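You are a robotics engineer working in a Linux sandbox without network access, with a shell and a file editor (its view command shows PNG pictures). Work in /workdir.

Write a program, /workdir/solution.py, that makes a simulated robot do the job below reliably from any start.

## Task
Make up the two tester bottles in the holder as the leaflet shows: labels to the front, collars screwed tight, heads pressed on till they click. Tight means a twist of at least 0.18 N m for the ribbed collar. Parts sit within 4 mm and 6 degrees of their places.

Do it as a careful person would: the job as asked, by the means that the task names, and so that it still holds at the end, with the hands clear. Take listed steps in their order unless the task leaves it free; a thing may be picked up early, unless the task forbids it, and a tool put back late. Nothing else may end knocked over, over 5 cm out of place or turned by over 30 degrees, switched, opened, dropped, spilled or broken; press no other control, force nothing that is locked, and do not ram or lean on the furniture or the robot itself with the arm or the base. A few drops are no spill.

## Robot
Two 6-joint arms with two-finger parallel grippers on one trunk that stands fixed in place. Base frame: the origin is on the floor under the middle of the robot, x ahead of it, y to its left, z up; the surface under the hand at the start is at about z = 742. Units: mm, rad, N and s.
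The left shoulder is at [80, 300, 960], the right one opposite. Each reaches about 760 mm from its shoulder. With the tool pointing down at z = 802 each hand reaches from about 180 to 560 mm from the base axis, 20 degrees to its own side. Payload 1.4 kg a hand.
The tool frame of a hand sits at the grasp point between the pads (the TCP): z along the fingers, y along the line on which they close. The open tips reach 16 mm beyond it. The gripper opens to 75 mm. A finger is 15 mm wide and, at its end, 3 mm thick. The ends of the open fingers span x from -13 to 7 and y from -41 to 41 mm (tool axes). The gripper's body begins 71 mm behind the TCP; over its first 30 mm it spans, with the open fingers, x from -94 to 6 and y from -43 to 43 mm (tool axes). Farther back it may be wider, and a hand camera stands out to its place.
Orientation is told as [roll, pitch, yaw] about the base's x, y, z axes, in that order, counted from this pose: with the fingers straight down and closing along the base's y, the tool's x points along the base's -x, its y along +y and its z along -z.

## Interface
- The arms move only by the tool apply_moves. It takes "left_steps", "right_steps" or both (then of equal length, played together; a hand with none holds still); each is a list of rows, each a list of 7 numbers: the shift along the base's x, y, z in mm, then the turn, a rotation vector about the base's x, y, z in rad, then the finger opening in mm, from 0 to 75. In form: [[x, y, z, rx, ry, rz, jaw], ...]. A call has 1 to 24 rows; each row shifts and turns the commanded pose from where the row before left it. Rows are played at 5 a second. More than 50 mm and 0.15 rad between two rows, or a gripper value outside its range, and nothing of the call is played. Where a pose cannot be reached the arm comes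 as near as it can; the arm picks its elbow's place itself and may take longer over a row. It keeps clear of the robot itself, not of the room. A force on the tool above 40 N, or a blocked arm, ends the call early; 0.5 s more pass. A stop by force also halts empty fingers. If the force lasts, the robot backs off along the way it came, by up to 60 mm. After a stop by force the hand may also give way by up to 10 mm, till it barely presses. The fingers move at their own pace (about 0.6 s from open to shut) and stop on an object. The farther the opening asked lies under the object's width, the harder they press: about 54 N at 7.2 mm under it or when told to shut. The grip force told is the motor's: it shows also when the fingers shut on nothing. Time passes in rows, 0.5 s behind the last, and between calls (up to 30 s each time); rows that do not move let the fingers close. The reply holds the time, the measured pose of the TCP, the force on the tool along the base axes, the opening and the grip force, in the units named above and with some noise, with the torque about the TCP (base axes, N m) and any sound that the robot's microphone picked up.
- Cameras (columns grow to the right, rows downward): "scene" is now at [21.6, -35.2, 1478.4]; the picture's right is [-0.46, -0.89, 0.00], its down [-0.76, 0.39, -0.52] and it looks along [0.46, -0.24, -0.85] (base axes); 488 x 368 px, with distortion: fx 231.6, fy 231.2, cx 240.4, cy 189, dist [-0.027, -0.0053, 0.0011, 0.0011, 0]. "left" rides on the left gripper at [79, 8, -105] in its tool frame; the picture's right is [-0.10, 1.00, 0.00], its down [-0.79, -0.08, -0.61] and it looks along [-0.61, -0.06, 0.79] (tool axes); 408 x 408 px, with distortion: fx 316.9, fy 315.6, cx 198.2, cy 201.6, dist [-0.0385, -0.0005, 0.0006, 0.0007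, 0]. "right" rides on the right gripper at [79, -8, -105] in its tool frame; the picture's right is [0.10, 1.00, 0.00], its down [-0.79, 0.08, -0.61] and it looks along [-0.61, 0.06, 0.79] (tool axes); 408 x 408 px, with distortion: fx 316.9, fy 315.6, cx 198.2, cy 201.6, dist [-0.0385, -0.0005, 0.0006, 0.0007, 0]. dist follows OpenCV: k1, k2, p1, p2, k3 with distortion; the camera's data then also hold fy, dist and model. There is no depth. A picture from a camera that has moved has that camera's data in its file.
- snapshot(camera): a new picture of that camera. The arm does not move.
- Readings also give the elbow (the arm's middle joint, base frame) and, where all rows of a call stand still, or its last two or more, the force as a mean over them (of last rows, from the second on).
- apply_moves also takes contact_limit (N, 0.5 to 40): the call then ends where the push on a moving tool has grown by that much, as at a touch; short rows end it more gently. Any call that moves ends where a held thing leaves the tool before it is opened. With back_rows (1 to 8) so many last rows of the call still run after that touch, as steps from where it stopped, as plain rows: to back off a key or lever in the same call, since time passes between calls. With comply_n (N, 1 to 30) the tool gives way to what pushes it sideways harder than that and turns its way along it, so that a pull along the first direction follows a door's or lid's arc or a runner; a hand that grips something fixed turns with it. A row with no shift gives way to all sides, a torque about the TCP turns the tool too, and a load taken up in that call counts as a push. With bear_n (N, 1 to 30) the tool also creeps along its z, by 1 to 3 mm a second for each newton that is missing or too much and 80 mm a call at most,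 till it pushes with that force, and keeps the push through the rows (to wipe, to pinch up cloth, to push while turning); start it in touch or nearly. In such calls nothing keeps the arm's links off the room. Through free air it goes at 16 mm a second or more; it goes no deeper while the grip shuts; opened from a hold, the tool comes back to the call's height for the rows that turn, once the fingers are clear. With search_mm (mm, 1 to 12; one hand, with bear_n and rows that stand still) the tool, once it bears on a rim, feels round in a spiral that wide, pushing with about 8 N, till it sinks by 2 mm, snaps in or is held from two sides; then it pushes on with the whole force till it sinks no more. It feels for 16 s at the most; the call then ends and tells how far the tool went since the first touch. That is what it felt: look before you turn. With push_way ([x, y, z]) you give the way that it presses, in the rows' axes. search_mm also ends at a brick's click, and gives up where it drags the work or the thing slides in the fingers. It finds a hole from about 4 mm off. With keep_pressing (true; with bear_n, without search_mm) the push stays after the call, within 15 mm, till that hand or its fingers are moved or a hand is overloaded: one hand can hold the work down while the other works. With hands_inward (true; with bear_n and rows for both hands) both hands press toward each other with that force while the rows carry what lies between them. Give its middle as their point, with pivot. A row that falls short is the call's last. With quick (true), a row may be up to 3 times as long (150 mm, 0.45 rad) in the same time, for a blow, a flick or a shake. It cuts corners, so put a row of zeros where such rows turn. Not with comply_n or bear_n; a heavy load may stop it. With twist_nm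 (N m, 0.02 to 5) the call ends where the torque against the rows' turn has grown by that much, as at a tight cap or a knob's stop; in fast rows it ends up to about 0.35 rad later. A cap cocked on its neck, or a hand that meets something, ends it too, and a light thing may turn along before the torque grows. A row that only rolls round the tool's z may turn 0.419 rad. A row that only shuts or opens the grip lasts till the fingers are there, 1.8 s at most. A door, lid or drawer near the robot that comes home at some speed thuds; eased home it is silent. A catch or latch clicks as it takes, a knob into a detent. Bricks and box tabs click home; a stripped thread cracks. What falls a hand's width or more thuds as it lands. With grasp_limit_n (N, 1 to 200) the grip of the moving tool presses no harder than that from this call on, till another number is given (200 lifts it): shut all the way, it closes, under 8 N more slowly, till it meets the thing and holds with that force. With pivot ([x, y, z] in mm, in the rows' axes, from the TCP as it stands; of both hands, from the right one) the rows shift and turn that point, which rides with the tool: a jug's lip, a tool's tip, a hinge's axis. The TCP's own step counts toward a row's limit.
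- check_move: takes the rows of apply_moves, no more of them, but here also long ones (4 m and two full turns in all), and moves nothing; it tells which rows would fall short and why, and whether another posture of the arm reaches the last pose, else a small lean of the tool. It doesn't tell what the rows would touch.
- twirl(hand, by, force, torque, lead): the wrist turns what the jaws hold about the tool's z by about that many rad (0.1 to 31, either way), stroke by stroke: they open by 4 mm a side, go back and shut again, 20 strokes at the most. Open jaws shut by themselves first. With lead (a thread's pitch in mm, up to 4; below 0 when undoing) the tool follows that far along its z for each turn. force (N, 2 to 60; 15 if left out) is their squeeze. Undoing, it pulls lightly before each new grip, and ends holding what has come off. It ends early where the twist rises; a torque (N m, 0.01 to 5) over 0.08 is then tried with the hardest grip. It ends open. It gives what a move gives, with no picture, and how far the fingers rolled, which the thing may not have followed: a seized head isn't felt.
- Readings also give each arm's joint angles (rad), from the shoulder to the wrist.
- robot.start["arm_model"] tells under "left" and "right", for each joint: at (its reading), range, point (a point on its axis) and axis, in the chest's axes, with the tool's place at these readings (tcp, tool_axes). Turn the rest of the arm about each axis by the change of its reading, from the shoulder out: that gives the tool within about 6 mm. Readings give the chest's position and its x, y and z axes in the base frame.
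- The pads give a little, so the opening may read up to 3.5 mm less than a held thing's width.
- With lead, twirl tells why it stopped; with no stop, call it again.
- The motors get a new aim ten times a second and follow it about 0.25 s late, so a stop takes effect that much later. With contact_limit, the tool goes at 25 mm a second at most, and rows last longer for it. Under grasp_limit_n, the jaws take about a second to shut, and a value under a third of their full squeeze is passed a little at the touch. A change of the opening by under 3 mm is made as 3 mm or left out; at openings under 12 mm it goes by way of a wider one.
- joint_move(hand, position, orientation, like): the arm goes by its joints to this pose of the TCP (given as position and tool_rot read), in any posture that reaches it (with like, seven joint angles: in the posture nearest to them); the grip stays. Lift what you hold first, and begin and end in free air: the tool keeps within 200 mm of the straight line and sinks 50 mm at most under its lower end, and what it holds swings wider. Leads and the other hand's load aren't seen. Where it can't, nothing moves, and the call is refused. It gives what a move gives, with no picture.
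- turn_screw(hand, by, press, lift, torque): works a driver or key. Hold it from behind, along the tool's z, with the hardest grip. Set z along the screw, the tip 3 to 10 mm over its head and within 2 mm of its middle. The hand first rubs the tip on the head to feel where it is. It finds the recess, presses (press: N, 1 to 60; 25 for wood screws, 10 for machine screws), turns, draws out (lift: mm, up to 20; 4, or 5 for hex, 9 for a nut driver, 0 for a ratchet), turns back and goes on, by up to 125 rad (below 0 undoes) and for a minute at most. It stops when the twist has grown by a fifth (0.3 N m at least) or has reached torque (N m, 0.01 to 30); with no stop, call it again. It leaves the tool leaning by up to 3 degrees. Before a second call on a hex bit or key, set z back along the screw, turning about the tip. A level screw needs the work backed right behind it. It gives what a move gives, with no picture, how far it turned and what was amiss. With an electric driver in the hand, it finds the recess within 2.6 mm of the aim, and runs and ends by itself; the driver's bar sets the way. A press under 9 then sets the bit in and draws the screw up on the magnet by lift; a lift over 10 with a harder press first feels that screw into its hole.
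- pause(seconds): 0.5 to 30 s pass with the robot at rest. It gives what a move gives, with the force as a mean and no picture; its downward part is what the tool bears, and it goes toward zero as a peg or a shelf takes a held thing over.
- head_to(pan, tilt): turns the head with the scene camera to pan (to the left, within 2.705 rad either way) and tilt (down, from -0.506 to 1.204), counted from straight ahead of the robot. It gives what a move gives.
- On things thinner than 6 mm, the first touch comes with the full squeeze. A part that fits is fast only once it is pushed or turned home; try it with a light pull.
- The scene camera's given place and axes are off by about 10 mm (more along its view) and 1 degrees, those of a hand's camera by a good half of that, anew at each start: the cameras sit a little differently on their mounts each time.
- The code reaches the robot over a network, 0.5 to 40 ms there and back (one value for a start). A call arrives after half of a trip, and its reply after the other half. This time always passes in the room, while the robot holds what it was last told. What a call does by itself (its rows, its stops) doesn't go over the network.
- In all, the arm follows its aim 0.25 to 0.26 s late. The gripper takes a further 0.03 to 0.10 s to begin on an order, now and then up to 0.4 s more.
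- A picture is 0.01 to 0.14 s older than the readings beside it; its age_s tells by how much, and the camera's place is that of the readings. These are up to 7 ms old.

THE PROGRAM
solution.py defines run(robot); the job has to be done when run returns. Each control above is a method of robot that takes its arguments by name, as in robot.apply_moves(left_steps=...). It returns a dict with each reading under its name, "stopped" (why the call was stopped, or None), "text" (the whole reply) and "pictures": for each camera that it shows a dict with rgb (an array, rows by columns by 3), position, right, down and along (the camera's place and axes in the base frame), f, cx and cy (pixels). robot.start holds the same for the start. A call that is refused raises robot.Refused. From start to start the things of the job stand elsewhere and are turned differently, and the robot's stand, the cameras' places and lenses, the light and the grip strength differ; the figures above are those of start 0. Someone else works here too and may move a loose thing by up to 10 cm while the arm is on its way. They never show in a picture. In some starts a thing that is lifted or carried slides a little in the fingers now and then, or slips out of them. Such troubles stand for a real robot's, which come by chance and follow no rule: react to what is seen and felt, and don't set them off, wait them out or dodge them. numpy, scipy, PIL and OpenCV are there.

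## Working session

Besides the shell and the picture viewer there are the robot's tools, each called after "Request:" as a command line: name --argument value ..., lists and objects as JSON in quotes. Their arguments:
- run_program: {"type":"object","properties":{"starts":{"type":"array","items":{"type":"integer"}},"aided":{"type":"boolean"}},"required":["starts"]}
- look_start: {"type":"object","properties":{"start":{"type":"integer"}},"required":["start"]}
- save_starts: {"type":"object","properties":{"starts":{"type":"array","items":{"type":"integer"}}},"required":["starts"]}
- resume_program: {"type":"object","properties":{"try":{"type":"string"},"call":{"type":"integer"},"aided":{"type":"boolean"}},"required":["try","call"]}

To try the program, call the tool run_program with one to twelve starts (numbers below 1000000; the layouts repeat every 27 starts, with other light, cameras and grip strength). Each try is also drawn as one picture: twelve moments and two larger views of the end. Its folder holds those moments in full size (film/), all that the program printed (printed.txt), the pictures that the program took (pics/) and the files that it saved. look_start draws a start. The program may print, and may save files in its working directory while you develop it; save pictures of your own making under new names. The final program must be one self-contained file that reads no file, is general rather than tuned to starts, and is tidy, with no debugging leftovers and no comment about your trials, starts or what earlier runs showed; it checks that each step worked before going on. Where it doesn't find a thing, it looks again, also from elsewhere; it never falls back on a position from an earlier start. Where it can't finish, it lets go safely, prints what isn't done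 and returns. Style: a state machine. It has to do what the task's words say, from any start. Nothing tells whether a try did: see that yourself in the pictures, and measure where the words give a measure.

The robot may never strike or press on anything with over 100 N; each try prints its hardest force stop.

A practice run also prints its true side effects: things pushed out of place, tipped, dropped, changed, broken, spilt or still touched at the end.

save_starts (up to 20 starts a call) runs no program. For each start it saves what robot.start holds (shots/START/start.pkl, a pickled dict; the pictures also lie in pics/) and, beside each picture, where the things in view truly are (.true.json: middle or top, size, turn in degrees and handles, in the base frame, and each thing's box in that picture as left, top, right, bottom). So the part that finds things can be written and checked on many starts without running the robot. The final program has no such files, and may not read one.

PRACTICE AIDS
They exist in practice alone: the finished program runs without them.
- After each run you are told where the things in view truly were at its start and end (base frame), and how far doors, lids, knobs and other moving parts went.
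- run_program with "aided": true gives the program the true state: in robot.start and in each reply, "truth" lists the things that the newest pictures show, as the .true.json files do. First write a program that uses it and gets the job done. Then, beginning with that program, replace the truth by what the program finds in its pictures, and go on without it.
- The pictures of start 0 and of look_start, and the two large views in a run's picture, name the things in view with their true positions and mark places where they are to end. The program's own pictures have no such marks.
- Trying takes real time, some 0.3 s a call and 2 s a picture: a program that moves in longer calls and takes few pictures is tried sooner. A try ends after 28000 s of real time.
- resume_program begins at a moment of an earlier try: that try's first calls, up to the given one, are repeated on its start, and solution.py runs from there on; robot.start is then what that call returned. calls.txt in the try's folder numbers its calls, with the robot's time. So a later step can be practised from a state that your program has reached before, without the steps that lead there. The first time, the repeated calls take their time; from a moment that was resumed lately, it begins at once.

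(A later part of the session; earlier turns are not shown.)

```bash
cd /workdir && cat src/f_planner.py
```

```text
# ------------------------------------------------------------------------------------- planning

WIDE_OPEN, TOPPLED = 75.0, 40 * DEG
USUAL_LEANS, ALL_LEANS = np.arange(0, 71, 10), np.arange(-165, 181, 15)


class Trouble(Exception):
    """Something did not go as planned; the job takes stock and tries again."""


@dataclass
class Hold:
    """How a kind of part is gripped: at what height and width, how hard, and where on the pads.
    A spare hold only serves to bring it to where a proper one can be taken."""
    height: float
    width: float
    force: float
    pad: tuple
    azimuths: tuple = tuple(range(0, 360, 10))
    spare: bool = False
    slack: float = 16.0

    @property
    def opening(self):
        return self.width + self.slack

    def grips(self, leans):
        """Tool poses in the part's frame, by lean and azimuth."""
        axes = leaning(np.array(self.azimuths) * DEG, np.array(leans)[:, None] * DEG)
        return shift(self.height * Z) @ axes @ shift(-np.array(self.pad))


@dataclass
class Step:
    """One part of the leaflet: its seat in the frame of its base, the heights above the seat at which it
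    has to pass something narrow, and the height at which it rests until it is screwed or pressed home."""
    part: Thing
    holds: tuple
    base: Thing
    seat: np.ndarray
    gates: tuple
    proud: float = 0.0
    placed: bool = False
    done: bool = False
    setbacks: int = 0
    picks: int = 0
    misses: tuple = ()  # the tool poses at which the fingers did not get the part

    def __str__(self):
        return f"{self.part.name} for the {self.base.name}"

    @property
    def hold(self):
        return self.holds[0]

    @property
    def entry(self):
        return self.gates[0]

    @property
    def goal(self):
        return self.base.pose @ self.seat

    @property
    def offset(self):
        return inverse(self.goal) @ self.part.pose

    @property
    def toppled(self):
        return tilt(self.part.pose) > TOPPLED

    def leans(self, hold):
        return ALL_LEANS if self.toppled or hold.spare else USUAL_LEANS

    def is_in(self):
        """Whether the part has passed its first gate."""
        return np.linalg.norm(origin(self.offset)[:2]) < 10 and origin(self.offset)[2] < self.entry

    def sits(self, proud=0.0):
        """Whether the part is at its seat, or at most so far above it."""
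        middle = carry(self.offset, self.hold.height * Z) - self.hold.height * Z
        return (np.linalg.norm(middle[:2]) < 4 and -3 < middle[2] < proud + 3 and tilt(self.offset) < 6 * DEG
                and (self.part.shape.round or abs(heading(self.offset)) < 5 * DEG))


@dataclass
class Transfer:
    """An arm and a grip that bring a part to its seat, or else to a stop for a new grip: on the table,
    or in the air, where the other hand takes it over with the sequel."""
    arm: Arm
    hold: Hold
    grip: np.ndarray
    stop: np.ndarray = None
    cost: float = 0.0
    sequel: "Transfer" = None


def cheapest(transfers):
    return min((each for each in transfers if each and np.isfinite(each.cost)), key=lambda each: each.cost, default=None)


def backed_off(tool, mm=45):
    """Where the tool comes from and leaves to: back along the fingers and, in their plane, somewhat up."""
    return tool @ shift(mm * unit(0.6 * tool[..., 2, :3] * (X + Z) - Z))


def finger_balls(opening):
    return np.vstack([shape.balls + [0, side * opening / 2, 0, 0] for side, shape in FINGERS.items()])


class Planner:
    JOINT_WEIGHTS = np.array([450, 400, 350, 220, 170, 100])
    HOVER, LAST_RESORT = 12.0, 20.0

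    def __init__(self, world):
        self.world, self.arms = world, list(world.arms.values())

    def obstacles(self, without=()):
        """The bodies to stay well clear of, and the floors that fingertips may come close to."""
        world = self.world
        flat = [(TABLE, world.table), (BOTTLE_BOARD, world.bottle_board), (RACK_BOARD, world.pump_board), (PEGS, world.pump_board)]
        walls = world.scenery([*without, *(thing for _, thing in flat)])
        return (walls + [(RACK, world.pump_board.pose)] * world.pump_board.known,
                [(shape, thing.pose) for shape, thing in flat if thing.known])

    @staticmethod
    def gap_to(bodies, centres, radii, limit):
        result = np.full(centres.shape[:-2], float(limit))
        for shape, T in bodies:
            result = np.minimum(result, (shape.distance(carry(inverse(T), centres), radii + limit) - radii).min(-1))
        return result

    def clearance(self, arm, joints, opening=None, touching=(), mate=None, limit=60):
        """The arm's room at many joint readings: to walls, and to floors and the bodies it is to touch.
        The other arm is where it stands, unless its bodies are given as the mate."""
        held = [thing for thing in self.world.things if thing.hand is arm]
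        opening = arm.gap if opening is None else opening
        hand = np.vstack([finger_balls(opening)] + [shape.balls + [0, 0, 0, 4] for shape in (PALM, HAND_CAMERA)]
                         + [np.column_stack([carry(thing.local, thing.shape.balls[:, :3]), thing.shape.balls[:, 3]])
                            for thing in held if thing not in touching])
        frames = arm.frames(joints)
        centres = np.concatenate([carry(frames[-1], hand[:, :3])]
                                 + [carry(frame, link.balls[:, :3]) for link, frame in zip(LINKS, frames[1:])], -2)
        radii = np.concatenate([hand[:, 3]] + [link.balls[:, 3] for link in LINKS])
        walls, floors = self.obstacles([*held, *touching])
        walls += self.world.other(arm).bulk() if mate is None else mate
        floors += [(thing.shape, thing.pose) for thing in touching if thing not in held]
        upper_arm = len(hand) + np.arange(len(LINKS[0].balls))
        trunk = self.gap_to([(TRUNK, arm.stand())], np.delete(centres, upper_arm, -2), np.delete(radii, upper_arm), 1)
        return np.where(trunk > 0, self.gap_to(walls, centres, radii, limit), trunk), self.gap_to(floors, centres, radii, limit)

    def finger_room(self, bodies, tools, hold):
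        """The room that the fingers have at tool poses when they are shut for a hold."""
        shut = finger_balls(hold.width)
        return self.gap_to(bodies, carry(tools, shut[:, :3]), shut[:, 3], 20)

    @staticmethod
    def strain(arm, tools):
        """How awkward tool poses are for an arm, above all with a nearly straight elbow; infinite out of reach."""
        joints = arm.solve(tools)
        room = joint_room(joints)
        cost = 0.15 / np.maximum(room, 0.01) + 0.3 * (joints[..., 4] - np.pi / 2) ** 2 + 0.15 * joints[..., 5] ** 2
        return np.where(room > 0.07, cost + 10 * np.maximum(0.85 - joints[..., 2], 0), np.inf)

    def handling_cost(self, arm, tools, rise, hold, touching, mate=()):
        """Cost of gripping or letting go at tool poses, with the ways in and out; infinite where it can't be."""
        cost = self.strain(arm, tools)
        tools, mate = tools[np.isfinite(cost)], [(shape, poses[np.isfinite(cost)]) for shape, poses in mate]
        ways = np.stack([backed_off(tools, 20), backed_off(tools),
                         *(shift(height * Z) @ tools for height in np.linspace(0, rise, 3 + int(rise / 60)))])
        walls, floors = np.min(self.clearance(arm, arm.solve(ways), hold.opening, touching, mate, 20), 1)
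        floors = np.minimum(floors, self.finger_room(self.obstacles()[1] + mate, tools, hold))
        cramped = np.where((walls > 1.5) & (floors > 0), 8 / np.maximum(walls, 1) + 3 / np.clip(floors, 0.3, 3) - 1, np.inf)
        cost[np.isfinite(cost)] = self.strain(arm, ways).max(0) + cramped
        return cost

    def lift_height(self, part):
        """How far a part has to rise before it can move aside freely."""
        walls, heights = self.obstacles([part])[0], np.arange(15.0, 200, 5)
        steps = np.array([10, 20])[:, None, None] * compass(8) + heights[:, None, None, None] * Z
        room = self.gap_to(walls, carry(shift(steps) @ part.pose, part.shape.balls[:, :3]), part.shape.balls[:, 3], 10)
        return heights[(room > 4).all(1).any(1).argmax()] + 10

    def grip_costs(self, tools, rise, hold, touching):
        return np.array([self.handling_cost(arm, tools, rise, hold, touching) for arm in self.arms])

    def ways_on(self, step, hold, grips, stops):
        """What it costs each arm to bring a part on with each grip: first straight to its seat, then by way
        of each stop and the cheapest chain of grips from there."""
        seats = self.grip_costs(step.goal @ grips, step.entry + self.HOVER, hold, [step.part, *self.world.stack_on(step.base)])
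        at_stops = np.reshape([self.grip_costs(stop @ grips, 30, hold, [step.part]) + 6 * tilt(stop) for stop in stops],
                              (-1, *seats.shape))
        if hold.spare:
            return np.concatenate([seats[None] + np.inf, at_stops + 4])
        if step.part.shape.round:
            seats[:] = seats.min(2, keepdims=True)
        after = np.inf
        for _ in range(3):
            onward = np.minimum(seats, (at_stops + after).min(0, initial=np.inf))
            after = 2 + (at_stops + onward).min((1, 2, 3), keepdims=True)
        return np.concatenate([seats[None], at_stops + after])

    def transfer(self, step, hold):
        """The cheapest way to take a part up with a hold; None if there is none. After setbacks, chance has a say."""
        part, leans, stops = step.part, step.leans(hold), []
        grips = hold.grips(leans)
        picks = self.grip_costs(part.pose @ grips, self.lift_height(part), hold, [part])
        picks += (((leans - 30) / 40) ** 2).clip(0, 1)[:, None] + self.world.random.uniform(0, step.setbacks, picks.shape)
        picks[:, self.finger_room(part.bodies(), part.pose @ grips, hold) < -2.5] = np.inf
        for miss in step.misses:
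            apart = inverse(miss) @ part.pose @ grips
            picks += 5 * ((tilt(apart) < 12 * DEG) & (np.linalg.norm(origin(apart), axis=-1) < 6))
        if not np.isfinite(picks.min()):
            return None
        if hold.spare:
            able = np.isfinite(picks.min(0))
            grips, picks = grips[None, able], picks[:, None, able]
        costs = picks + self.ways_on(step, hold, grips, stops)
        if costs.min() > 7:
            stops = self.stops(part)
            costs = picks + self.ways_on(step, hold, grips, stops)
        if not np.isfinite(costs.min()):
            grips, picks = grips.reshape(-1, 4, 4), picks.reshape(2, -1)
            return self.handover(step, hold, grips, picks) or self.removal(step, hold, grips, picks)
        stop, arm, lean, azimuth = np.unravel_index(costs.argmin(), costs.shape)
        return Transfer(self.arms[arm], hold, grips[lean, azimuth], [None, *stops][stop], costs.min())

    def removal(self, step, hold, grips, picks):
        """A way to lay a toppled part down anew in the open, where other grips may serve; None if there is none."""
        if not step.toppled:
            return None
        stops, easiest = self.stops(step.part, step.part.shape.attitudes), np.argsort(picks.min(0))[:8]
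        costs = picks[:, None, easiest] + self.grip_costs(stops[:, None] @ grips[easiest], 30, hold, [step.part])
        costs += self.LAST_RESORT + self.world.random.uniform(0, 3, (len(stops), 1))
        return cheapest(Transfer(self.arms[arm], hold, grips[easiest[grip]], stops[stop], cost)
                        for (arm, stop, grip), cost in np.ndenumerate(costs))

    def meetings(self, part, giver, grips, takes, count=40000):
        """Random poses of a part in the air, each with a grip for the giver and one for the other hand that both can reach."""
        random, middle = self.world.random, (330, 0, origin(self.world.table.pose)[2] + 320)
        grip, take = random.integers(len(grips), size=count), random.integers(len(takes), size=count)
        places = pose(Rotation.from_quat(random.normal(size=(count, 4))).as_matrix(), middle + random.uniform(-60, 60, (count, 3)))
        places = places @ shift(-origin(takes[take]))
        strain = self.strain(giver, places @ grips[grip]) + self.strain(self.world.other(giver), places @ takes[take])
        able = np.flatnonzero((strain < 5) & (angle_between(z_axis(grips[grip]), z_axis(takes[take])) > 70 * DEG))[:1500]
        able = able[self.gap_to(self.obstacles([part])[0], carry(places[able], part.shape.balls[:, :3]), part.shape.balls[:, 3], 40) > 30]
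        return places[able], grip[able], take[able]

    def handover(self, step, hold, grips, picks):
        """The cheapest way to hold a part out so that the other hand can take it properly; None if there is none."""
        part, stops, takes, options = step.part, self.stops(step.part), step.hold.grips(USUAL_LEANS), []
        ways, takes = self.ways_on(step, step.hold, takes, stops).reshape(len(stops) + 1, 2, -1), takes.reshape(-1, 4, 4)
        for first, second in [(0, 1), (1, 0)] * 2:
            giver, taker, before, after = self.arms[first], self.arms[second], picks[first], ways[:, second]
            given, taken = np.flatnonzero(np.isfinite(before)), np.flatnonzero(np.isfinite(after.min(0)))
            if not len(given) or not len(taken):
                continue
            places, grip, take = self.meetings(part, giver, grips[given], takes[taken])
            grip, take = given[grip], taken[take]
            giving, taking = places @ grips[grip], places @ takes[take]
            costs = (before[grip] + after.min(0)[take]
                     + self.handling_cost(giver, giving, 0, hold, [part], taker.bulk_at(taker.solve(taking), step.hold.width))
                     + self.handling_cost(taker, taking, 0, step.hold, [part], giver.bulk_at(giver.solve(giving), hold.width)))
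            for best in np.argsort(costs)[:1]:
                sequel = Transfer(taker, step.hold, takes[take[best]], [None, *stops][after[:, take[best]].argmin()])
                options.append(Transfer(giver, hold, grips[grip[best]], places[best], costs[best], sequel))
        return cheapest(options)

    @staticmethod
    def rake_strokes(part, azimuth, length):
        """For many attitudes of the shut fingers, the poses in which they come in over a part, dip behind its far
        edge and draw it toward an azimuth."""
        way, corners = carry(turn(Z, azimuth), X), carry(part.pose, part.shape.corners)
        slants, rolls, leans = (grid.ravel() * DEG for grid in np.meshgrid((25, 40, 50, 57), (-90, 90), range(-10, 51, 10)))
        faces, tips = turn(Z, azimuth) @ turn(Y, slants), finger_balls(0)
        tools = shift(corners.mean(0)) @ faces @ leaning(rolls, leans) @ shift((3, 0, -8))
        lowest = (carry(tools, tips[:, :3])[..., 2] - tips[:, 3]).min(1)
        tools = shift(np.outer(corners[:, 2].max() - 7 - lowest, Z)) @ tools
        behind = (7 - np.einsum("nci,ni->nc", corners - origin(tools)[:, None], faces[:, :3, 0]).min(1)) / np.cos(slants)
        over, out = 12 * Z, (length + 5) * way
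        path = np.array([out + 30 * way + 4 * over, out + over, over, 0 * Z, out])
        return shift(path[:, None] - np.outer(behind, way)) @ tools

    def rake(self, step):
        """An arm, its poses and the part's shift for drawing a part to where it can be gripped; None if it can't be."""
        part, options = step.part, []
        hold = step.holds[:2][-1] if step.toppled else step.hold
        grips = hold.grips(step.leans(hold))
        walls, floors = self.obstacles([part])
        for azimuth, length in itertools.product(np.arange(0, 360, 15) * DEG, (25, 40, 55, 70)):
            run = carry(turn(Z, azimuth), np.outer(np.linspace(0, length, 10), X))
            swept = carry(shift(run) @ part.pose, part.shape.balls[:, :3]), part.shape.balls[:, 3]
            if any((gaps < max(gaps[0], -3) - 1).any() for gaps in (self.gap_to(walls, *swept, 9), self.gap_to(floors, *swept, 0))):
                continue
            grip = self.grip_costs(shift(run[-1]) @ part.pose @ grips, 25, hold, [part]).min()
            for arm in self.arms if np.isfinite(grip) else ():
                strokes = self.rake_strokes(part, azimuth, length)
                ways = np.linspace(strokes[:-1], strokes[1:], 4, axis=1)
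                room, under = np.min(self.clearance(arm, arm.solve(ways), 0, [part], [], 20), 2)
                cost = self.strain(arm, strokes).max(0) + 30 / np.maximum(room.min(0), 1) + grip + length / 100
                cost[(room.min(0) < 3) | (under[:-1].min(0) < 0)] = np.inf
                options.append((cost.min(), arm, strokes[:, cost.argmin()], run[-1]))
        cost, *best = min(options, key=lambda option: option[0], default=[np.inf])
        return best if np.isfinite(cost) else None

    def stroke(self, step):
        """An arm and a row of grips, clockwise about the seat, with which a part is screwed on."""
        tools, options = shift(origin(step.goal)) @ step.hold.grips(range(10, 61, 10))[:, ::-1], []
        for arm in self.arms:
            cost = self.handling_cost(arm, tools, step.proud, step.hold, self.world.stack_on(step.base))
            for count in range(4, 13):
                windows = (np.arange(cost.shape[1])[:, None] + np.arange(count)) % cost.shape[1]
                total = cost[:, windows].max(-1) + 30 / count
                lean, first = np.unravel_index(total.argmin(), total.shape)
                options.append((total.min(), arm, tools[lean, windows[first]]))
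        cost, arm, tools = min(options, key=lambda option: option[0])
        if not np.isfinite(cost):
            raise Trouble(f"no room to turn the {step.part.name}")
        return arm, tools

    def free_spots(self, part):
        """Places on the table, in front of the work, with room all around."""
        top = origin(self.world.table.pose)[2]
        spots = np.array([(x, y, top) for x in range(240, 460, 20) for y in range(-360, 361, 20)], float)
        walls, floors = self.obstacles([part])
        need = max(60, 15 + np.ptp(carry(part.shape.attitudes[0], part.shape.corners)[:, :2], axis=0).max() / 2)
        return spots[self.gap_to(walls + floors[1:], spots[:, None] + 4 * Z, np.zeros(1), need) >= need]

    def stops(self, part, attitudes=None):
        """Poses on the table in which a part can be put down: upright, unless attitudes are given."""
        if attitudes is None:
            attitudes = [attitude for attitude in part.shape.attitudes if tilt(attitude) < TOPPLED]
        spots = self.free_spots(part)
        spots = [spots[np.linalg.norm(spots[:, :2] - wish, axis=1).argmin()]
                 for wish in ((340, 0), (380, 160), (380, -160), (380, 340), (380, -340)) if len(spots)]
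        return np.reshape([shift(spot) @ turn(Z, np.arange(0, 360, 30) * DEG) @ attitude
                           for spot in spots for attitude in attitudes], (-1, 4, 4))

    def nearest_stop(self, part, hold):
        """The pose on the table, or just over it, that a held part is most easily put down in. If the grip allows
        none in which it rests, the one from which it sinks least."""
        shape = part.shape
        askew = shape.grounded(leaning(0, ALL_LEANS * DEG) @ part.local)
        for attitudes in (shape.attitudes, askew):
            stops = np.vstack([shift(height * Z) @ self.stops(part, attitudes) for height in (0, 4, 10)])
            cost = self.handling_cost(part.hand, stops @ inverse(part.local), 30, hold, [part])
            cost += carry(stops, shape.middle)[:, 2] if attitudes is askew else 10 * tilt(stops) + carry(stops, shape.corners)[..., 2].min(1)
            if np.isfinite(cost).any():
                return stops[cost.argmin()]
        raise Trouble(f"no room to put the {part.name} down")

    def route(self, arm, goal, margin):
        """Joint waypoints to a goal that keep a margin from everything, but for the first and last stretch;
        if need be, a narrower one."""
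        ends = np.array([arm.joints, goal])
        at_ends = np.minimum(*self.clearance(arm, ends, limit=margin))

        def distance(a, b):
            return np.linalg.norm((a - b) * self.JOINT_WEIGHTS, axis=-1)

        def free(joints):
            need = np.minimum(margin, (at_ends - 2 + 0.1 * distance(joints[:, None], ends)).min(1))
            return np.minimum(*self.clearance(arm, joints, limit=margin)) >= need

        def passable(a, b):
            return free(np.linspace(a, b, int(distance(a, b) / 12) + 2)).all()

        if passable(*ends):
            return ends
        random, tools = self.world.random, arm.frames(ends)[-1]
        inward = unit((origin(arm.foot) - origin(tools)) * [1, 1, 0])
        vias = [shift(up * Z + back * inward) @ tools for up in (0, 60, 130, 220) for back in (0, 70, 150) if up or back]
        between = arm.frames(np.linspace(*ends, 60))[-1]
        vias.append(stepped(between, random.normal((0, -0.1, 0, -70, 0, 90), (0.1, 0.2, 0.2, 70, 70, 70), (60, 6))))
        vias = arm.solve(np.vstack(vias))
        vias = vias[joint_room(vias) > 0.05]
        nodes = np.vstack([ends, vias[free(vias)]])
        lengths, checked = distance(nodes[:, None], nodes) + 40, set()
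        for _ in range(400):
            before = dijkstra(lengths, indices=1, return_predecessors=True)[1]
            if before[0] < 0:
                break
            chain = [0]
            while chain[-1] != 1:
                chain.append(before[chain[-1]])
            for a, b in zip(chain, chain[1:]):
                if (a, b) not in checked and not passable(nodes[a], nodes[b]):
                    lengths[a, b] = lengths[b, a] = 0
                    break
                checked.add((a, b))
            else:
                return nodes[chain]
        if margin > 8:
            return self.route(arm, goal, margin / 2)
        raise Trouble(f"no free way for the {arm.name} arm")

    def viewpoint(self, arm, points, azimuth, distance, margin, dip, behind, mate):
        """A tool pose over the bench whose camera sees the points, as nearly as may be from the wished side and distance."""
        ranges, dips, azimuths = (grid.ravel() for grid in np.meshgrid(
            distance * np.array([0.85, 1, 1.2, 1.5, 1.9]), np.arange(5, 66, 12) * DEG, azimuth + np.arange(-120, 121, 15) * DEG))
        cameras = leaning(azimuths, 52 * DEG - dips) @ arm.camera_mount
        eyes = points.mean(0) - ranges[:, None] * z_axis(cameras)
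        tools = pose(cameras[:, :3, :3], eyes) @ inverse(arm.camera_mount)
        cost = (self.strain(arm, tools) + 2.5 * np.abs(np.log(ranges / distance))
                + 1.5 * (azimuths - azimuth) ** 2 + 2 * (dips - dip) ** 2)
        able = np.flatnonzero(np.isfinite(cost) & (origin(tools)[:, 0] > BENCH_FRONT))
        able = able[np.minimum(*self.clearance(arm, arm.solve(tools[able]), WIDE_OPEN, mate=mate, limit=margin)) >= margin]
        able = able[np.argsort(cost[able])][:40]
        if not len(able):
            return None
        bodies = self.world.scenery(behind) + self.world.other(arm).bulk()
        hidden = [np.mean(cast(bodies, eye, unit(points - eye))[0] < np.linalg.norm(points - eye, axis=1) - 3) for eye in eyes[able]]
        return tools[able[np.argmin(cost[able] + 6 * np.array(hidden))]]
```

```bash
cd /workdir && cat src/d_world.py; cat dev/z_dev.py
```

```text
# --------------------------------------------------------------------------------------- world

BENCH_FRONT, BENCH_MIDDLE = 170.0, 450 * X
COLOURS = ("green", "pink")


class Thing:
    """Something on the bench. Its pose counts from the hand that holds it, or else from the room."""

    def __init__(self, world, name, shape):
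        self.world, self.name, self.shape = world, name, shape
        self.slot = world.allot(np.zeros(6))
        self.nominal, self.hand, self.known = np.eye(4), None, False

    @property
    def local(self):
        return self.nominal @ from_twist(self.world.state[self.slot])

    @property
    def pose(self):
        return self.hand.pose @ self.local if self.hand else self.local

    def bodies(self):
        return [(self.shape, self.pose)]

    def jacobian(self):
        result = self.hand.jacobian() if self.hand else np.zeros((6, len(self.world.state)))
        result[:, self.slot] = adjoint(self.pose)
        return result


class Arm:
    """An arm's readings and the errors that lie between them and its true pose."""
    PLAY = np.array([0.08, 0.08, 0.1, 0.14, 0.14, 0.2]) * DEG
    SAG_PER_NM = np.array([0, 0.02, 0.02, 0.33, 0.8, 0]) * DEG

    def __init__(self, world, name, start):
        self.world, self.name, self.side = world, name, 1 if name == "left" else -1
        self.zeros = world.allot(np.array([1, 1, 1, 2.5, 2.5, 2.5]) * DEG)
        self.sag = world.allot(np.array([0, 0.05, 0.08, 0.3, 0.5, 0]) * DEG)
        self.play = world.allot(self.PLAY)
        self.footing = world.allot(spread((0.4, 0.8, 0.4), 8))
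        self.mount = world.allot(spread(0.35, (4, 4, 7)))
        self.foot = shift(SHOULDER_AXIS * [1, self.side, 1])
        self.joints = None
        self.take_readings(start)
        self.read_mount = inverse(self.read_pose) @ Picture(name, start["pictures"][name]).read_pose

    def take_readings(self, reply):
        axes = Rotation.from_euler("xyz", reply[self.name + "_tool_rot"]).as_matrix()
        self.gap = reply[self.name + "_finger_gap"]
        self.move_to(pose(axes, reply[self.name + "_position"]) @ POINTING_DOWN)

    def move_to(self, read_pose):
        joints = joints_for(self.side, read_pose)
        if self.joints is not None:
            travel = np.abs(joints - self.joints)
            self.world.fade(self.play, self.PLAY, np.exp(-(travel + 0.3 * travel.max()) / 0.15 - 0.004))
        self.read_pose, self.joints = read_pose, joints

    def joint_errors(self, joints):
        state = self.world.state
        return state[self.zeros] + state[self.play] + (self.SAG_PER_NM + state[self.sag]) * gravity_torques(self.side, joints)

    def stand(self):
        return self.foot @ from_twist(self.world.state[self.footing]) @ inverse(self.foot)

    def frames(self, joints):
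        """True frames of the links and the tool at these joint readings."""
        stand = self.stand()
        return [stand @ frame for frame in link_frames(self.side, joints + self.joint_errors(joints))]

    def solve(self, tool):
        """Joint readings at which the tool truly has this pose."""
        joints = joints_for(self.side, inverse(self.stand()) @ tool)
        return joints - self.joint_errors(joints - self.world.state[self.zeros])

    @property
    def pose(self):
        return self.frames(self.joints)[-1]

    def bearing(self, point):
        x, y, _ = point - origin(self.foot)
        return np.arctan2(y, x)

    @property
    def camera_mount(self):
        return self.read_mount @ from_twist(self.world.state[self.mount])

    def bulk_at(self, joints, gap):
        _, *links, tool = self.frames(joints)
        fingers = [(shape, tool @ shift(side * gap / 2 * Y)) for side, shape in FINGERS.items()]
        return [*fingers, (PALM, tool), (HAND_CAMERA, tool), *zip(LINKS, links)]

    def bulk(self):
        return self.bulk_at(self.joints, self.gap)

    def bodies(self):
        """The fingers, whose outline the arm's own camera is set by."""
        return self.bulk()[:2]

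    def joint_twists(self):
        frames = self.frames(self.joints)
        axes = (-self.side * Z, Y, Y, Y, -self.side * X, -self.side * Z)
        return np.column_stack([adjoint(frame)[:, :3] @ axis for frame, axis in zip(frames[:5] + frames[4:5], axes)])

    def jacobian(self):
        by_joint = self.joint_twists()
        result = np.zeros((6, len(self.world.state)))
        result[:, self.zeros] = result[:, self.play] = by_joint
        result[:, self.sag] = by_joint * gravity_torques(self.side, self.joints)
        result[:, self.footing] = adjoint(self.foot)
        return result


@dataclass
class Match:
    """How many edge points of a thing were due in a picture, and what share of them was there."""
    due: int = 0
    share: float = 0.0

    @property
    def sure(self):
        return self.due >= 15 and self.share >= 0.66

    @property
    def good(self):
        return self.due >= 10 and self.share >= 0.55

    @property
    def bad(self):
        return self.due >= 10 and self.share < 0.4


class World:
    """Kalman filter over the errors of arms and cameras and the poses of the things."""

    def __init__(self, start):
        self.state, self.covariance = np.zeros(0), np.zeros((0, 0))
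        self.random = np.random.default_rng(0)
        self.arms = {name: Arm(self, name, start) for name in ("left", "right")}
        self.head_mount = self.allot(spread(0.9, (7, 7, 12)))
        self.things = []
        self.table = self.add("table", TABLE)
        self.holder = self.add("holder", HOLDER)
        self.bottle_board = self.add("bottle board", BOTTLE_BOARD)
        self.pump_board = self.add("pump board", PUMP_BOARD)
        self.floor_heights = {self.holder: PLATE_TOP, self.bottle_board: BOARD_TOP, self.pump_board: BOARD_TOP}
        self.bottles = [self.add(colour + " bottle", bottle_shape(colour)) for colour in COLOURS]
        self.rings = [self.add(colour + " ring", ring_shape(colour)) for colour in COLOURS]
        self.pumps, self.collars, self.heads = ([self.add(name, shape) for _ in COLOURS] for name, shape in
                                                (("pump", PUMP), ("collar", COLLAR), ("head", HEAD)))
        self.put(self.table, shift(742 * Z), spread(0, (0, 0, 8)))

    def allot(self, deviations):
        first = len(self.state)
        self.state = np.pad(self.state, (0, len(deviations)))
        self.covariance = np.diag(np.concatenate([np.diag(self.covariance), deviations ** 2]))
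        return slice(first, len(self.state))

    def add(self, name, shape):
        self.things.append(Thing(self, name, shape))
        return self.things[-1]

    def other(self, arm):
        return self.arms["right" if arm.side > 0 else "left"]

    def stack_on(self, base):
        """A base with the parts that stand in line with it."""
        return [thing for thing in self.things if thing.known and not thing.hand
                and np.linalg.norm((origin(thing.pose) - origin(base.pose))[:2]) < 15]

    def remember(self):
        return self.state.copy(), self.covariance.copy(), [(t.nominal, t.hand, t.known) for t in self.things]

    def recall(self, memory):
        self.state, self.covariance = memory[0].copy(), memory[1].copy()
        for thing, kept in zip(self.things, memory[2]):
            thing.nominal, thing.hand, thing.known = kept

    def fade(self, slot, deviations, kept):
        self.state[slot] *= kept
        self.covariance[slot] *= kept[:, None]
        self.covariance[:, slot] *= kept
        self.covariance[slot, slot] += np.diag(deviations ** 2 * (1 - kept ** 2))

    def loosen(self, thing, deviations, frame=None):
        """Admits that a thing may have moved by so much, along and about the axes of a frame."""
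        into = np.eye(6) if frame is None else adjoint(inverse(thing.pose) @ frame)
        self.covariance[thing.slot, thing.slot] += into * deviations ** 2 @ into.T

    def jostle(self, things, deviations, frame):
        """Admits that some things may have moved together."""
        into = np.zeros((len(self.state), 6))
        for thing in things:
            into[thing.slot] = adjoint(inverse(thing.pose) @ frame)
        self.covariance = self.covariance + into * deviations ** 2 @ into.T

    def put(self, thing, at, deviations, beside=None, hand=None, frame=None):
        """Takes a thing to be at a pose, known that well from another thing or arm, or from the room."""
        follows = beside.jacobian() if beside else np.zeros((6, len(self.state)))
        change = np.eye(len(self.state))
        change[thing.slot] = adjoint(inverse(at)) @ (follows - hand.jacobian() if hand else follows)
        self.covariance = change @ self.covariance @ change.T
        self.state[thing.slot] = 0
        thing.nominal, thing.hand, thing.known = inverse(hand.pose) @ at if hand else at, hand, True
        self.loosen(thing, deviations, frame)

    def lose(self, thing, near=None):
        """Takes a thing to be missing; its pose only tells where to begin the search."""
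        self.put(thing, thing.pose if near is None else near, spread(0, 0))
        thing.known = False

    def on_bench(self, spots):
        """Whether spots lie on the clear part of the bench, between the robot and the leaflet."""
        behind = (spots - origin(self.holder.pose)[:2]) @ self.holder.pose[:2, 0] * self.holder.known
        return (spots[..., 0] > BENCH_FRONT) & (behind < BACKDROP.corners[:, 0].min() - 20)

    @staticmethod
    def edge_of(fixture, points):
        """How far points lie outside a fixture's nearest side, and which way that side faces."""
        sides = fixture.shape.box[[0, 1, 3, 4]] @ inverse(fixture.pose)
        beyond = points @ sides[:, :3].T + sides[:, 3]
        return beyond.max(-1), sides[beyond.argmax(-1), :3]

    def riders(self, fixture):
        """The parts that stand on a fixture or hang in it."""
        return [thing for thing in self.things if fixture.known and fixture in self.floor_heights and thing.known
                and len(thing.shape.balls) and not thing.hand and self.edge_of(fixture, origin(thing.pose))[0] < 0]

    def stands_loose(self, thing):
        """Whether a thing rests on the table or on a board, and not in a seat or a hand."""
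        return not thing.hand and carry(thing.pose, thing.shape.corners)[:, 2].min() < origin(self.table.pose)[2] + BOARD_TOP + 2

    def is_sunk(self, thing):
        """Whether a thing's pose is impossible because it lies well inside a fixture."""
        centres, radii = carry(thing.pose, thing.shape.balls[:, :3]), thing.shape.balls[:, 3]
        return any(fixture.known and np.any(fixture.shape.distance(carry(inverse(fixture.pose), centres)) < radii - 6)
                   for fixture in self.floor_heights)

    def resting(self, shape, attitudes, spots, headings):
        """Poses of a shape that lies in these attitudes with its middle over these spots: on the table,
        on a fixture, or propped on a fixture's edge."""
        ground = np.column_stack([spots, np.full(len(spots), origin(self.table.pose)[2])])
        poses = shift(ground) @ turn(Z, headings) @ attitudes
        radius = shape.corners[:, 1].max()
        for fixture, height in self.floor_heights.items():
            if fixture.known and len(shape.balls):
                beyond, outward = self.edge_of(fixture, ground)
                propped = (0 < beyond) & (beyond < radius) & (tilt(poses) < 0.1) & shape.round
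                slope = propped * np.arctan(height / (0.9 * radius + np.abs(beyond)))
                rise = np.where(beyond <= 0, height, radius * np.sin(slope))
                poses = stepped(poses, np.hstack([np.cross(Z, outward) * slope[:, None], np.outer(rise, Z)]))
        return poses

    def set_down(self, thing, at, mm):
        """Takes a thing to rest about there; only upright and away from the fixtures' edges it is surely level."""
        length = np.ptp(thing.shape.corners, axis=0).max()
        propped = length < 60 and any(fixture.known and -7 < self.edge_of(fixture, origin(at))[0] < 25 for fixture in self.floor_heights)
        sway, rise = (min(10, 500 / length), 3) if propped or tilt(at) > 0.02 else (0.1, 0.15)
        self.put(thing, at, spread((sway, sway, 20), (mm, mm, rise)), self.table, frame=shift(carry(at, thing.shape.middle)))

    def relative(self, thing, other, frame):
        return adjoint(inverse(frame)) @ (thing.jacobian() - other.jacobian())

    def doubt(self, thing, other, frame):
        """Standard deviations of a thing's pose against another, as a twist in a frame."""
        rows = self.relative(thing, other, frame)
        return np.sqrt(np.maximum(np.diag(rows @ self.covariance @ rows.T), 0))

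    def tie(self, thing, other, at, deviations, frame=None):
        """Uses the knowledge that another thing keeps this one so near to a pose."""
        frame = at if frame is None else frame
        rows = self.relative(thing, other, frame)
        error = to_twist(inverse(frame) @ at @ inverse(thing.pose) @ frame)
        gain = self.covariance @ rows.T @ np.linalg.inv(rows @ self.covariance @ rows.T + np.diag(deviations ** 2))
        self.state = self.state + gain @ error
        self.covariance = self.covariance - gain @ rows @ self.covariance

    def attend(self, picture):
        """Takes an arm to stand as it did for a picture of its camera."""
        arm = self.arms.get(picture.camera)
        if arm:
            arm.move_to(picture.read_pose @ inverse(arm.read_mount))
        return picture

    def camera_pose(self, picture):
        if picture.camera in self.arms:
            return self.arms[picture.camera].pose @ self.arms[picture.camera].camera_mount
        return picture.read_pose @ from_twist(self.state[self.head_mount])

    def camera_jacobian(self, picture):
        arm = self.arms.get(picture.camera)
        result = arm.jacobian() if arm else np.zeros((6, len(self.state)))
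        result[:, arm.mount if arm else self.head_mount] = adjoint(self.camera_pose(picture))
        return result

    def scenery(self, without=()):
        bodies = [(thing.shape, thing.pose) for thing in self.things if thing.known and thing not in without]
        return bodies + [(BACKDROP, self.holder.pose)] * self.holder.known

    def in_sight(self, camera, without=()):
        """All bodies that may show in a camera's pictures."""
        return self.scenery(without) + [body for arm in self.arms.values() for body in arm.bulk()
                                        if arm.name != camera or body[0] is not HAND_CAMERA]

    def outline(self, picture, subjects):
        """The subjects' outline, the subject of each of its points, and how the state moves the points."""
        bodies = [(index, body) for index, subject in enumerate(subjects) for body in subject.bodies()]
        outline = Outline(picture, self.camera_pose(picture), [body for _, body in bodies], self.in_sight(picture.camera),
                          [carry(arm.pose, (-15, 0, -18)) for arm in self.arms.values() if arm not in subjects])
        subject_of = np.array([index for index, _ in bodies])[outline.owner]
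        camera = self.camera_jacobian(picture)
        motion = np.zeros((len(outline), 2, len(self.state)))
        for index, subject in enumerate(subjects):
            motion[subject_of == index] = outline.by_twist[subject_of == index] @ (subject.jacobian() - camera)
        return outline, subject_of, motion

    def seek(self, picture, subjects):
        """Moves the state, within its doubt, to where the subjects roughly match the picture."""
        outline, subject_of, motion = self.outline(picture, subjects)
        share = np.minimum(1, 90 / np.bincount(subject_of, minlength=1).clip(1))[subject_of]
        rows = np.flatnonzero(self.random.random(len(outline)) < share)
        if len(rows) < 8:
            return
        values, vectors = np.linalg.eigh(self.covariance)
        root = vectors * np.sqrt(np.maximum(values, 0))
        moves, sizes, ways = np.linalg.svd(motion[rows].reshape(2 * len(rows), -1) @ root, full_matrices=False)
        moves, ways = (moves * sizes)[:, :12], ways[:12]
        pixels = np.percentile(np.abs(moves), 95, axis=0)
        if pixels[0] < 1:
            return
        trials = self.random.normal(size=(1200, 12)) * 1.3 * (pixels > 0.5)
        for _ in range(7):
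            trials[0] = trials.mean(0)
            width = np.max(trials.std(0) * pixels)
            placed = outline.pixel[rows] + (trials @ moves.T).reshape(len(trials), -1, 2)
            scores = outline.rough_match(rows, placed, np.clip(width / 3, 0.8, 5)).sum(1) - 0.5 * np.sum(trials ** 2, 1)
            best = trials[np.argsort(-scores)[:16]]
            if width < 1:
                break
            scatter = 0.45 * best.std(0) + 0.15 * trials.std(0)
            trials = best[self.random.integers(16, size=400) ** 2 // 16] + self.random.normal(size=(400, 12)) * scatter
        self.state = self.state + root @ (best[:4].mean(0) @ ways)

    def refine(self, picture, subjects, prior, width):
        """One robust step of the iterated update. Gives the pictures's information and the matches."""
        outline, subject_of, motion = self.outline(picture, subjects)
        size = len(self.state)
        if not len(outline):
            return np.zeros((size, size)), [Match() for _ in subjects]
        offsets, merits = outline.crossings(width)
        member = subject_of[:, None] == np.arange(len(subjects))
        swelling = member * outline.outward[:, None]
        rows = np.hstack([np.einsum("ni,nij->nj", outline.normal, motion), swelling])
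        covariance = np.pad(self.covariance, (0, len(subjects)))
        covariance[size:, size:] = np.eye(len(subjects)) * 0.2 ** 2
        variance = (0.25 ** 2 + (0.15 * picture.focal[0] / outline.reach) ** 2) * (2 + member.sum(0) / 25)[subject_of]
        change = np.pad(self.state - prior, (0, len(subjects)))
        offsets = offsets + (rows @ change)[:, None]
        each = np.arange(len(outline))
        for tolerance in np.geomspace(width / 2, 0.6, 5):
            misses = offsets - (rows @ change)[:, None]
            slack = np.hypot(tolerance, 0.25 * picture.focal[0] / outline.reach)
            votes = merits / (1 + (misses / slack[:, None]) ** 2 / 2) ** 2
            pick = votes.argmax(1)
            weighted = rows.T * (votes[each, pick] / variance)
            information = weighted @ rows
            change = covariance @ np.linalg.solve(np.eye(len(change)) + information @ covariance,
                                                  weighted @ offsets[each, pick])
        self.state = prior + change[:size]
        found = np.minimum(votes[each, pick] / 0.4, 1)
        own = information[size:, size:] + np.linalg.inv(covariance[size:, size:])
        information = information[:size, :size] - information[:size, size:] @ np.linalg.solve(own, information[size:, :size])
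        return information, [Match(int(m.sum()), float(found[m].sum() / max(m.sum(), 1))) for m in member.T]

    def observe(self, picture, subjects, seek=True):
        """Updates the filter from a picture of things or own fingers, leaving out those that don't match."""
        prior, matches = self.state, {}
        while subjects:
            if seek:
                self.seek(picture, subjects)
            for width in (5, 3, 3) if seek else (7, 5, 3, 3):
                information, found = self.refine(picture, subjects, prior, width)
            matches.update(zip(subjects, found))
            doubtful = [s for s in subjects if matches[s].due and not matches[s].good]
            if not doubtful:
                updated = self.covariance @ np.linalg.inv(np.eye(len(prior)) + information @ self.covariance)
                self.covariance = (updated + updated.T) / 2
                break
            self.state = prior
            subjects = [s for s in subjects if matches[s].good]
        return matches



# ---- development harness
import pickle, os, time, io, traceback, sys
np.set_printoptions(suppress=True, linewidth=220, precision=1)
_G = globals()
_L = dict(calls=0, pics=0, job=None, f=None, truth={}, clock=0)
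def log(*a):
    print(*a, file=_L['f'], flush=True)
def _short(t):
    w = _L['job'].world
    n = ''.join(x[:2] for x in t.name.split())
    for g in (w.pumps, w.collars, w.heads):
        if t in g: n += str(g.index(t))
    return n
def _statics():
    d = {k: v for k, v in _G.items() if isinstance(v, (Shape, Hold, type)) and not k.startswith('_')}
    d.update({f'State.{s.name}': s for s in State})
    return d
def _dump(job, path):
    ids = {id(v): k for k, v in _statics().items()}; ids[id(job.robot)] = 'robot'; ids[id(job.failures)] = 'none'
    class P(pickle.Pickler):
        def persistent_id(self, o):
            return 'none' if isinstance(o, Picture) else ids.get(id(o))
    with open(path, 'wb') as f: P(f).dump(job)
def _load(path, robot):
    d = _statics(); d['robot'] = robot; d['none'] = None
    class U(pickle.Unpickler):
        def persistent_load(self, k): return _G[k + 'S'][0] if k.endswith('_HOLD') else d[k]
    job = U(open(path, 'rb')).load(); w = job.world
    if not hasattr(w, 'floor_heights'): w.floor_heights = {w.holder: PLATE_TOP, w.bottle_board: BOARD_TOP, w.pump_board: BOARD_TOP}
    job.planner.arms = list(w.arms.values())
    if robot: job.failures = (Trouble, robot.Refused, ValueError)
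    if not hasattr(job, 'fallback'): job.fallback = State.CHOOSE
    for i, s in enumerate(job.steps): s.holds = (BOTTLE_HOLDS, RING_HOLDS, PUMP_HOLDS, COLLAR_HOLDS, HEAD_HOLDS)[i // 2]
    return job
class _Robot:
    def __init__(s, r): s._r = r; s.start = r.start; s.Refused = r.Refused
    def __getattr__(s, n):
        def call(**kw):
            _L['calls'] += 1
            r = getattr(s._r, n)(**kw)
            if n == 'snapshot':
                _L['pics'] += 1; _L['truth'] = r.get('truth') or []
                job = _L['job']; d = dict(r['pictures'][kw['camera']]); d['rgb'] = cv2.imencode('.png', np.asarray(d['rgb']))[1]
                pickle.dump((kw['camera'], d, _L['truth']), open(f"st/p{_L['pics']:03d}.pkl", 'wb')); _dump(job, f"st/p{_L['pics']:03d}.job")
            elif n == 'apply_moves':
                h = 'left' if 'left_steps' in kw else 'right'; R = np.array(kw[h + '_steps'])
                o = {k: v for k, v in kw.items() if not k.endswith('steps')}
                extra = {k: v for k, v in r.items() if not k.startswith(('left_', 'right_', 'left joints', 'right joints', 'chest', 'head', 'text', 'pictures', 'clock', 'truth', 'stop'))}
                log(f"   c{_L['calls']} t{r['clock']:.0f} {h[0]} n{len(R)} d{R[:, :3].sum(0)} r{R[:, 3:6].sum(0) / DEG} j{R[-1, 6]:.0f} {o or ''} -> {np.array(r[h + '_position'])} F{np.array(r[h + '_contact_force'])} M{r[h + '_moment']} g{r[h + '_finger_gap']}/{r[h + '_finger_force']} {(r['stopped'] or '')[:70]} {extra or ''}{_yaw(r)}")
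            elif n != 'head_to':
                log(f"   c{_L['calls']} {n} {kw}", {k: v for k, v in r.items() if not k.startswith(('chest', 'head', 'text', 'pictures', 'truth')) and not any(x in k for x in ('elbow', 'joint', 'rot'))})
            return r
        return call
_NM = {'holder': 'bottle holder', 'green ring': 'green neck ring', 'pink ring': 'pink neck ring', 'collar': 'ribbed collar', 'head': 'pump head'}
def _true(t):
    c = carry(t.pose, t.shape.middle)
    T = [x for x in _L['truth'] if x['name'] == _NM.get(t.name, t.name)]
    return min(T, key=lambda x: np.linalg.norm(c - x['centre'])) if T else None
def _yaw(r):
    job = _L['job']
    if job.state is not State.TIGHTEN or not r.get('truth'): return ''
    _L['truth'] = r['truth']; a, b = _true(job.step.part), _true(job.step.base)
    return f" Y{(b['yaw'] - a['yaw']) % 360:.0f}" if a and b else ''
def _rel(job):
    st = job.step
    if not st or not st.part.known: return ''
    p = st.part; o = ''
    r = to_twist(inverse(st.goal) @ p.pose)
    if np.linalg.norm(r[3:5]) < 30: o += f" seat{r[3:]} ax{z_axis(inverse(st.goal) @ p.pose)[:2] / DEG}" + ('' if p.shape.round else f" yaw{r[2] / DEG:.1f}") + f" btilt{tilt(st.base.pose) / DEG:.1f}"
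    if p.hand: o += f" inhand{carry(p.local, st.hold.height * Z)} a{z_axis(p.local)[:2] / DEG}"
    for t in (p, st.base):
        x = _true(t)
        if x: o += f" T{carry(t.pose, t.shape.middle) - x['centre']}" + (f"/{x.get('tilt')}" if x.get('tilt') else '')
    return o
def _wrap(cls, name, after):
    f = getattr(cls, name)
    def g(self, *a, **k):
        r = f(self, *a, **k); after(self, r, *a, **k); return r
    setattr(cls, name, g)
def _after_obs(w, m, pic, subjects, seek=True, **k):
    if seek and _L['f'] and sys._getframe(2).f_code.co_name not in ('try_out', 'heading_holds', '<listcomp>'): log(f"  p{_L['pics']} {pic.camera[0]} " + ' '.join(f"{_short(k)}{v.due}:{v.share * 100:.0f}" for k, v in m.items() if v.due) + _rel(_L['job']))
_wrap(World, 'observe', _after_obs)
_wrap(Finder, 'hints', lambda s, r: _L['f'] and log('  hints', *r, (lambda x: x and (x['centre'], x.get('yaw'), x.get('tilt')))(_true(s.thing)) or ''))
_wrap(Finder, 'find', lambda s, r: _L['f'] and (t := s.thing) and log(f"  find {_short(t)} {r} {origin(t.pose)} h{heading(t.pose) / DEG:.0f} t{tilt(t.pose) / DEG:.0f}", (lambda x: x and (x['centre'], x.get('yaw'), x.get('tilt')))(_true(t)) or ''))
_adv = Job.advance
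class _Stop(BaseException): pass
def _advance(job):
    i = next((i for i, s in enumerate(job.steps) if s is job.step), -1)
    log(f"== {job.state.name} step{i} {job.step.part.name if job.step else ''} call{_L['calls']} cpu{time.process_time():.0f}")
    _dump(job, f"st/c{_L['calls']}_{job.state.name}.job")
    if STOP and STOP(job, i): raise _Stop
    _adv(job)
Job.advance = _advance
Trouble.__init__ = lambda s, *a: (Exception.__init__(s, *a), _L['f'] and 'torque grew' not in a[0] and log('!! Trouble', a[0][:110]), None)[2]
def run(robot):
    os.makedirs('st', exist_ok=True); _L['f'] = open('log.txt', 'w'); robot = _Robot(robot)
    if RESUME:
        job = _load(RESUME, robot); _L['calls'] = int(os.path.basename(RESUME)[1:].split('_')[0])
    else: job = Job(robot)
    _L['job'] = job
    try:
        if EXPERIMENT: EXPERIMENT(job)
        else: job.run()
    except _Stop: pass
    except Exception: log(traceback.format_exc()); print(traceback.format_exc()[-400:])
    log(f"end calls{_L['calls']} pics{_L['pics']} cpu{time.process_time():.0f}")
STOP = RESUME = EXPERIMENT = None
_wrap(Hand, 'play', lambda h, r, *a, **k: _L['f'] and h.lag() > 2 and log('      lag', origin(h.aim) - origin(h.arm.read_pose), (joints_for(h.arm.side, h.aim) - h.arm.joints) * 1000))
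_wrap(Job, 'spring_back', lambda j, r: _L['f'] and log(f'@@ shift {r / DEG:.1f}'))
```

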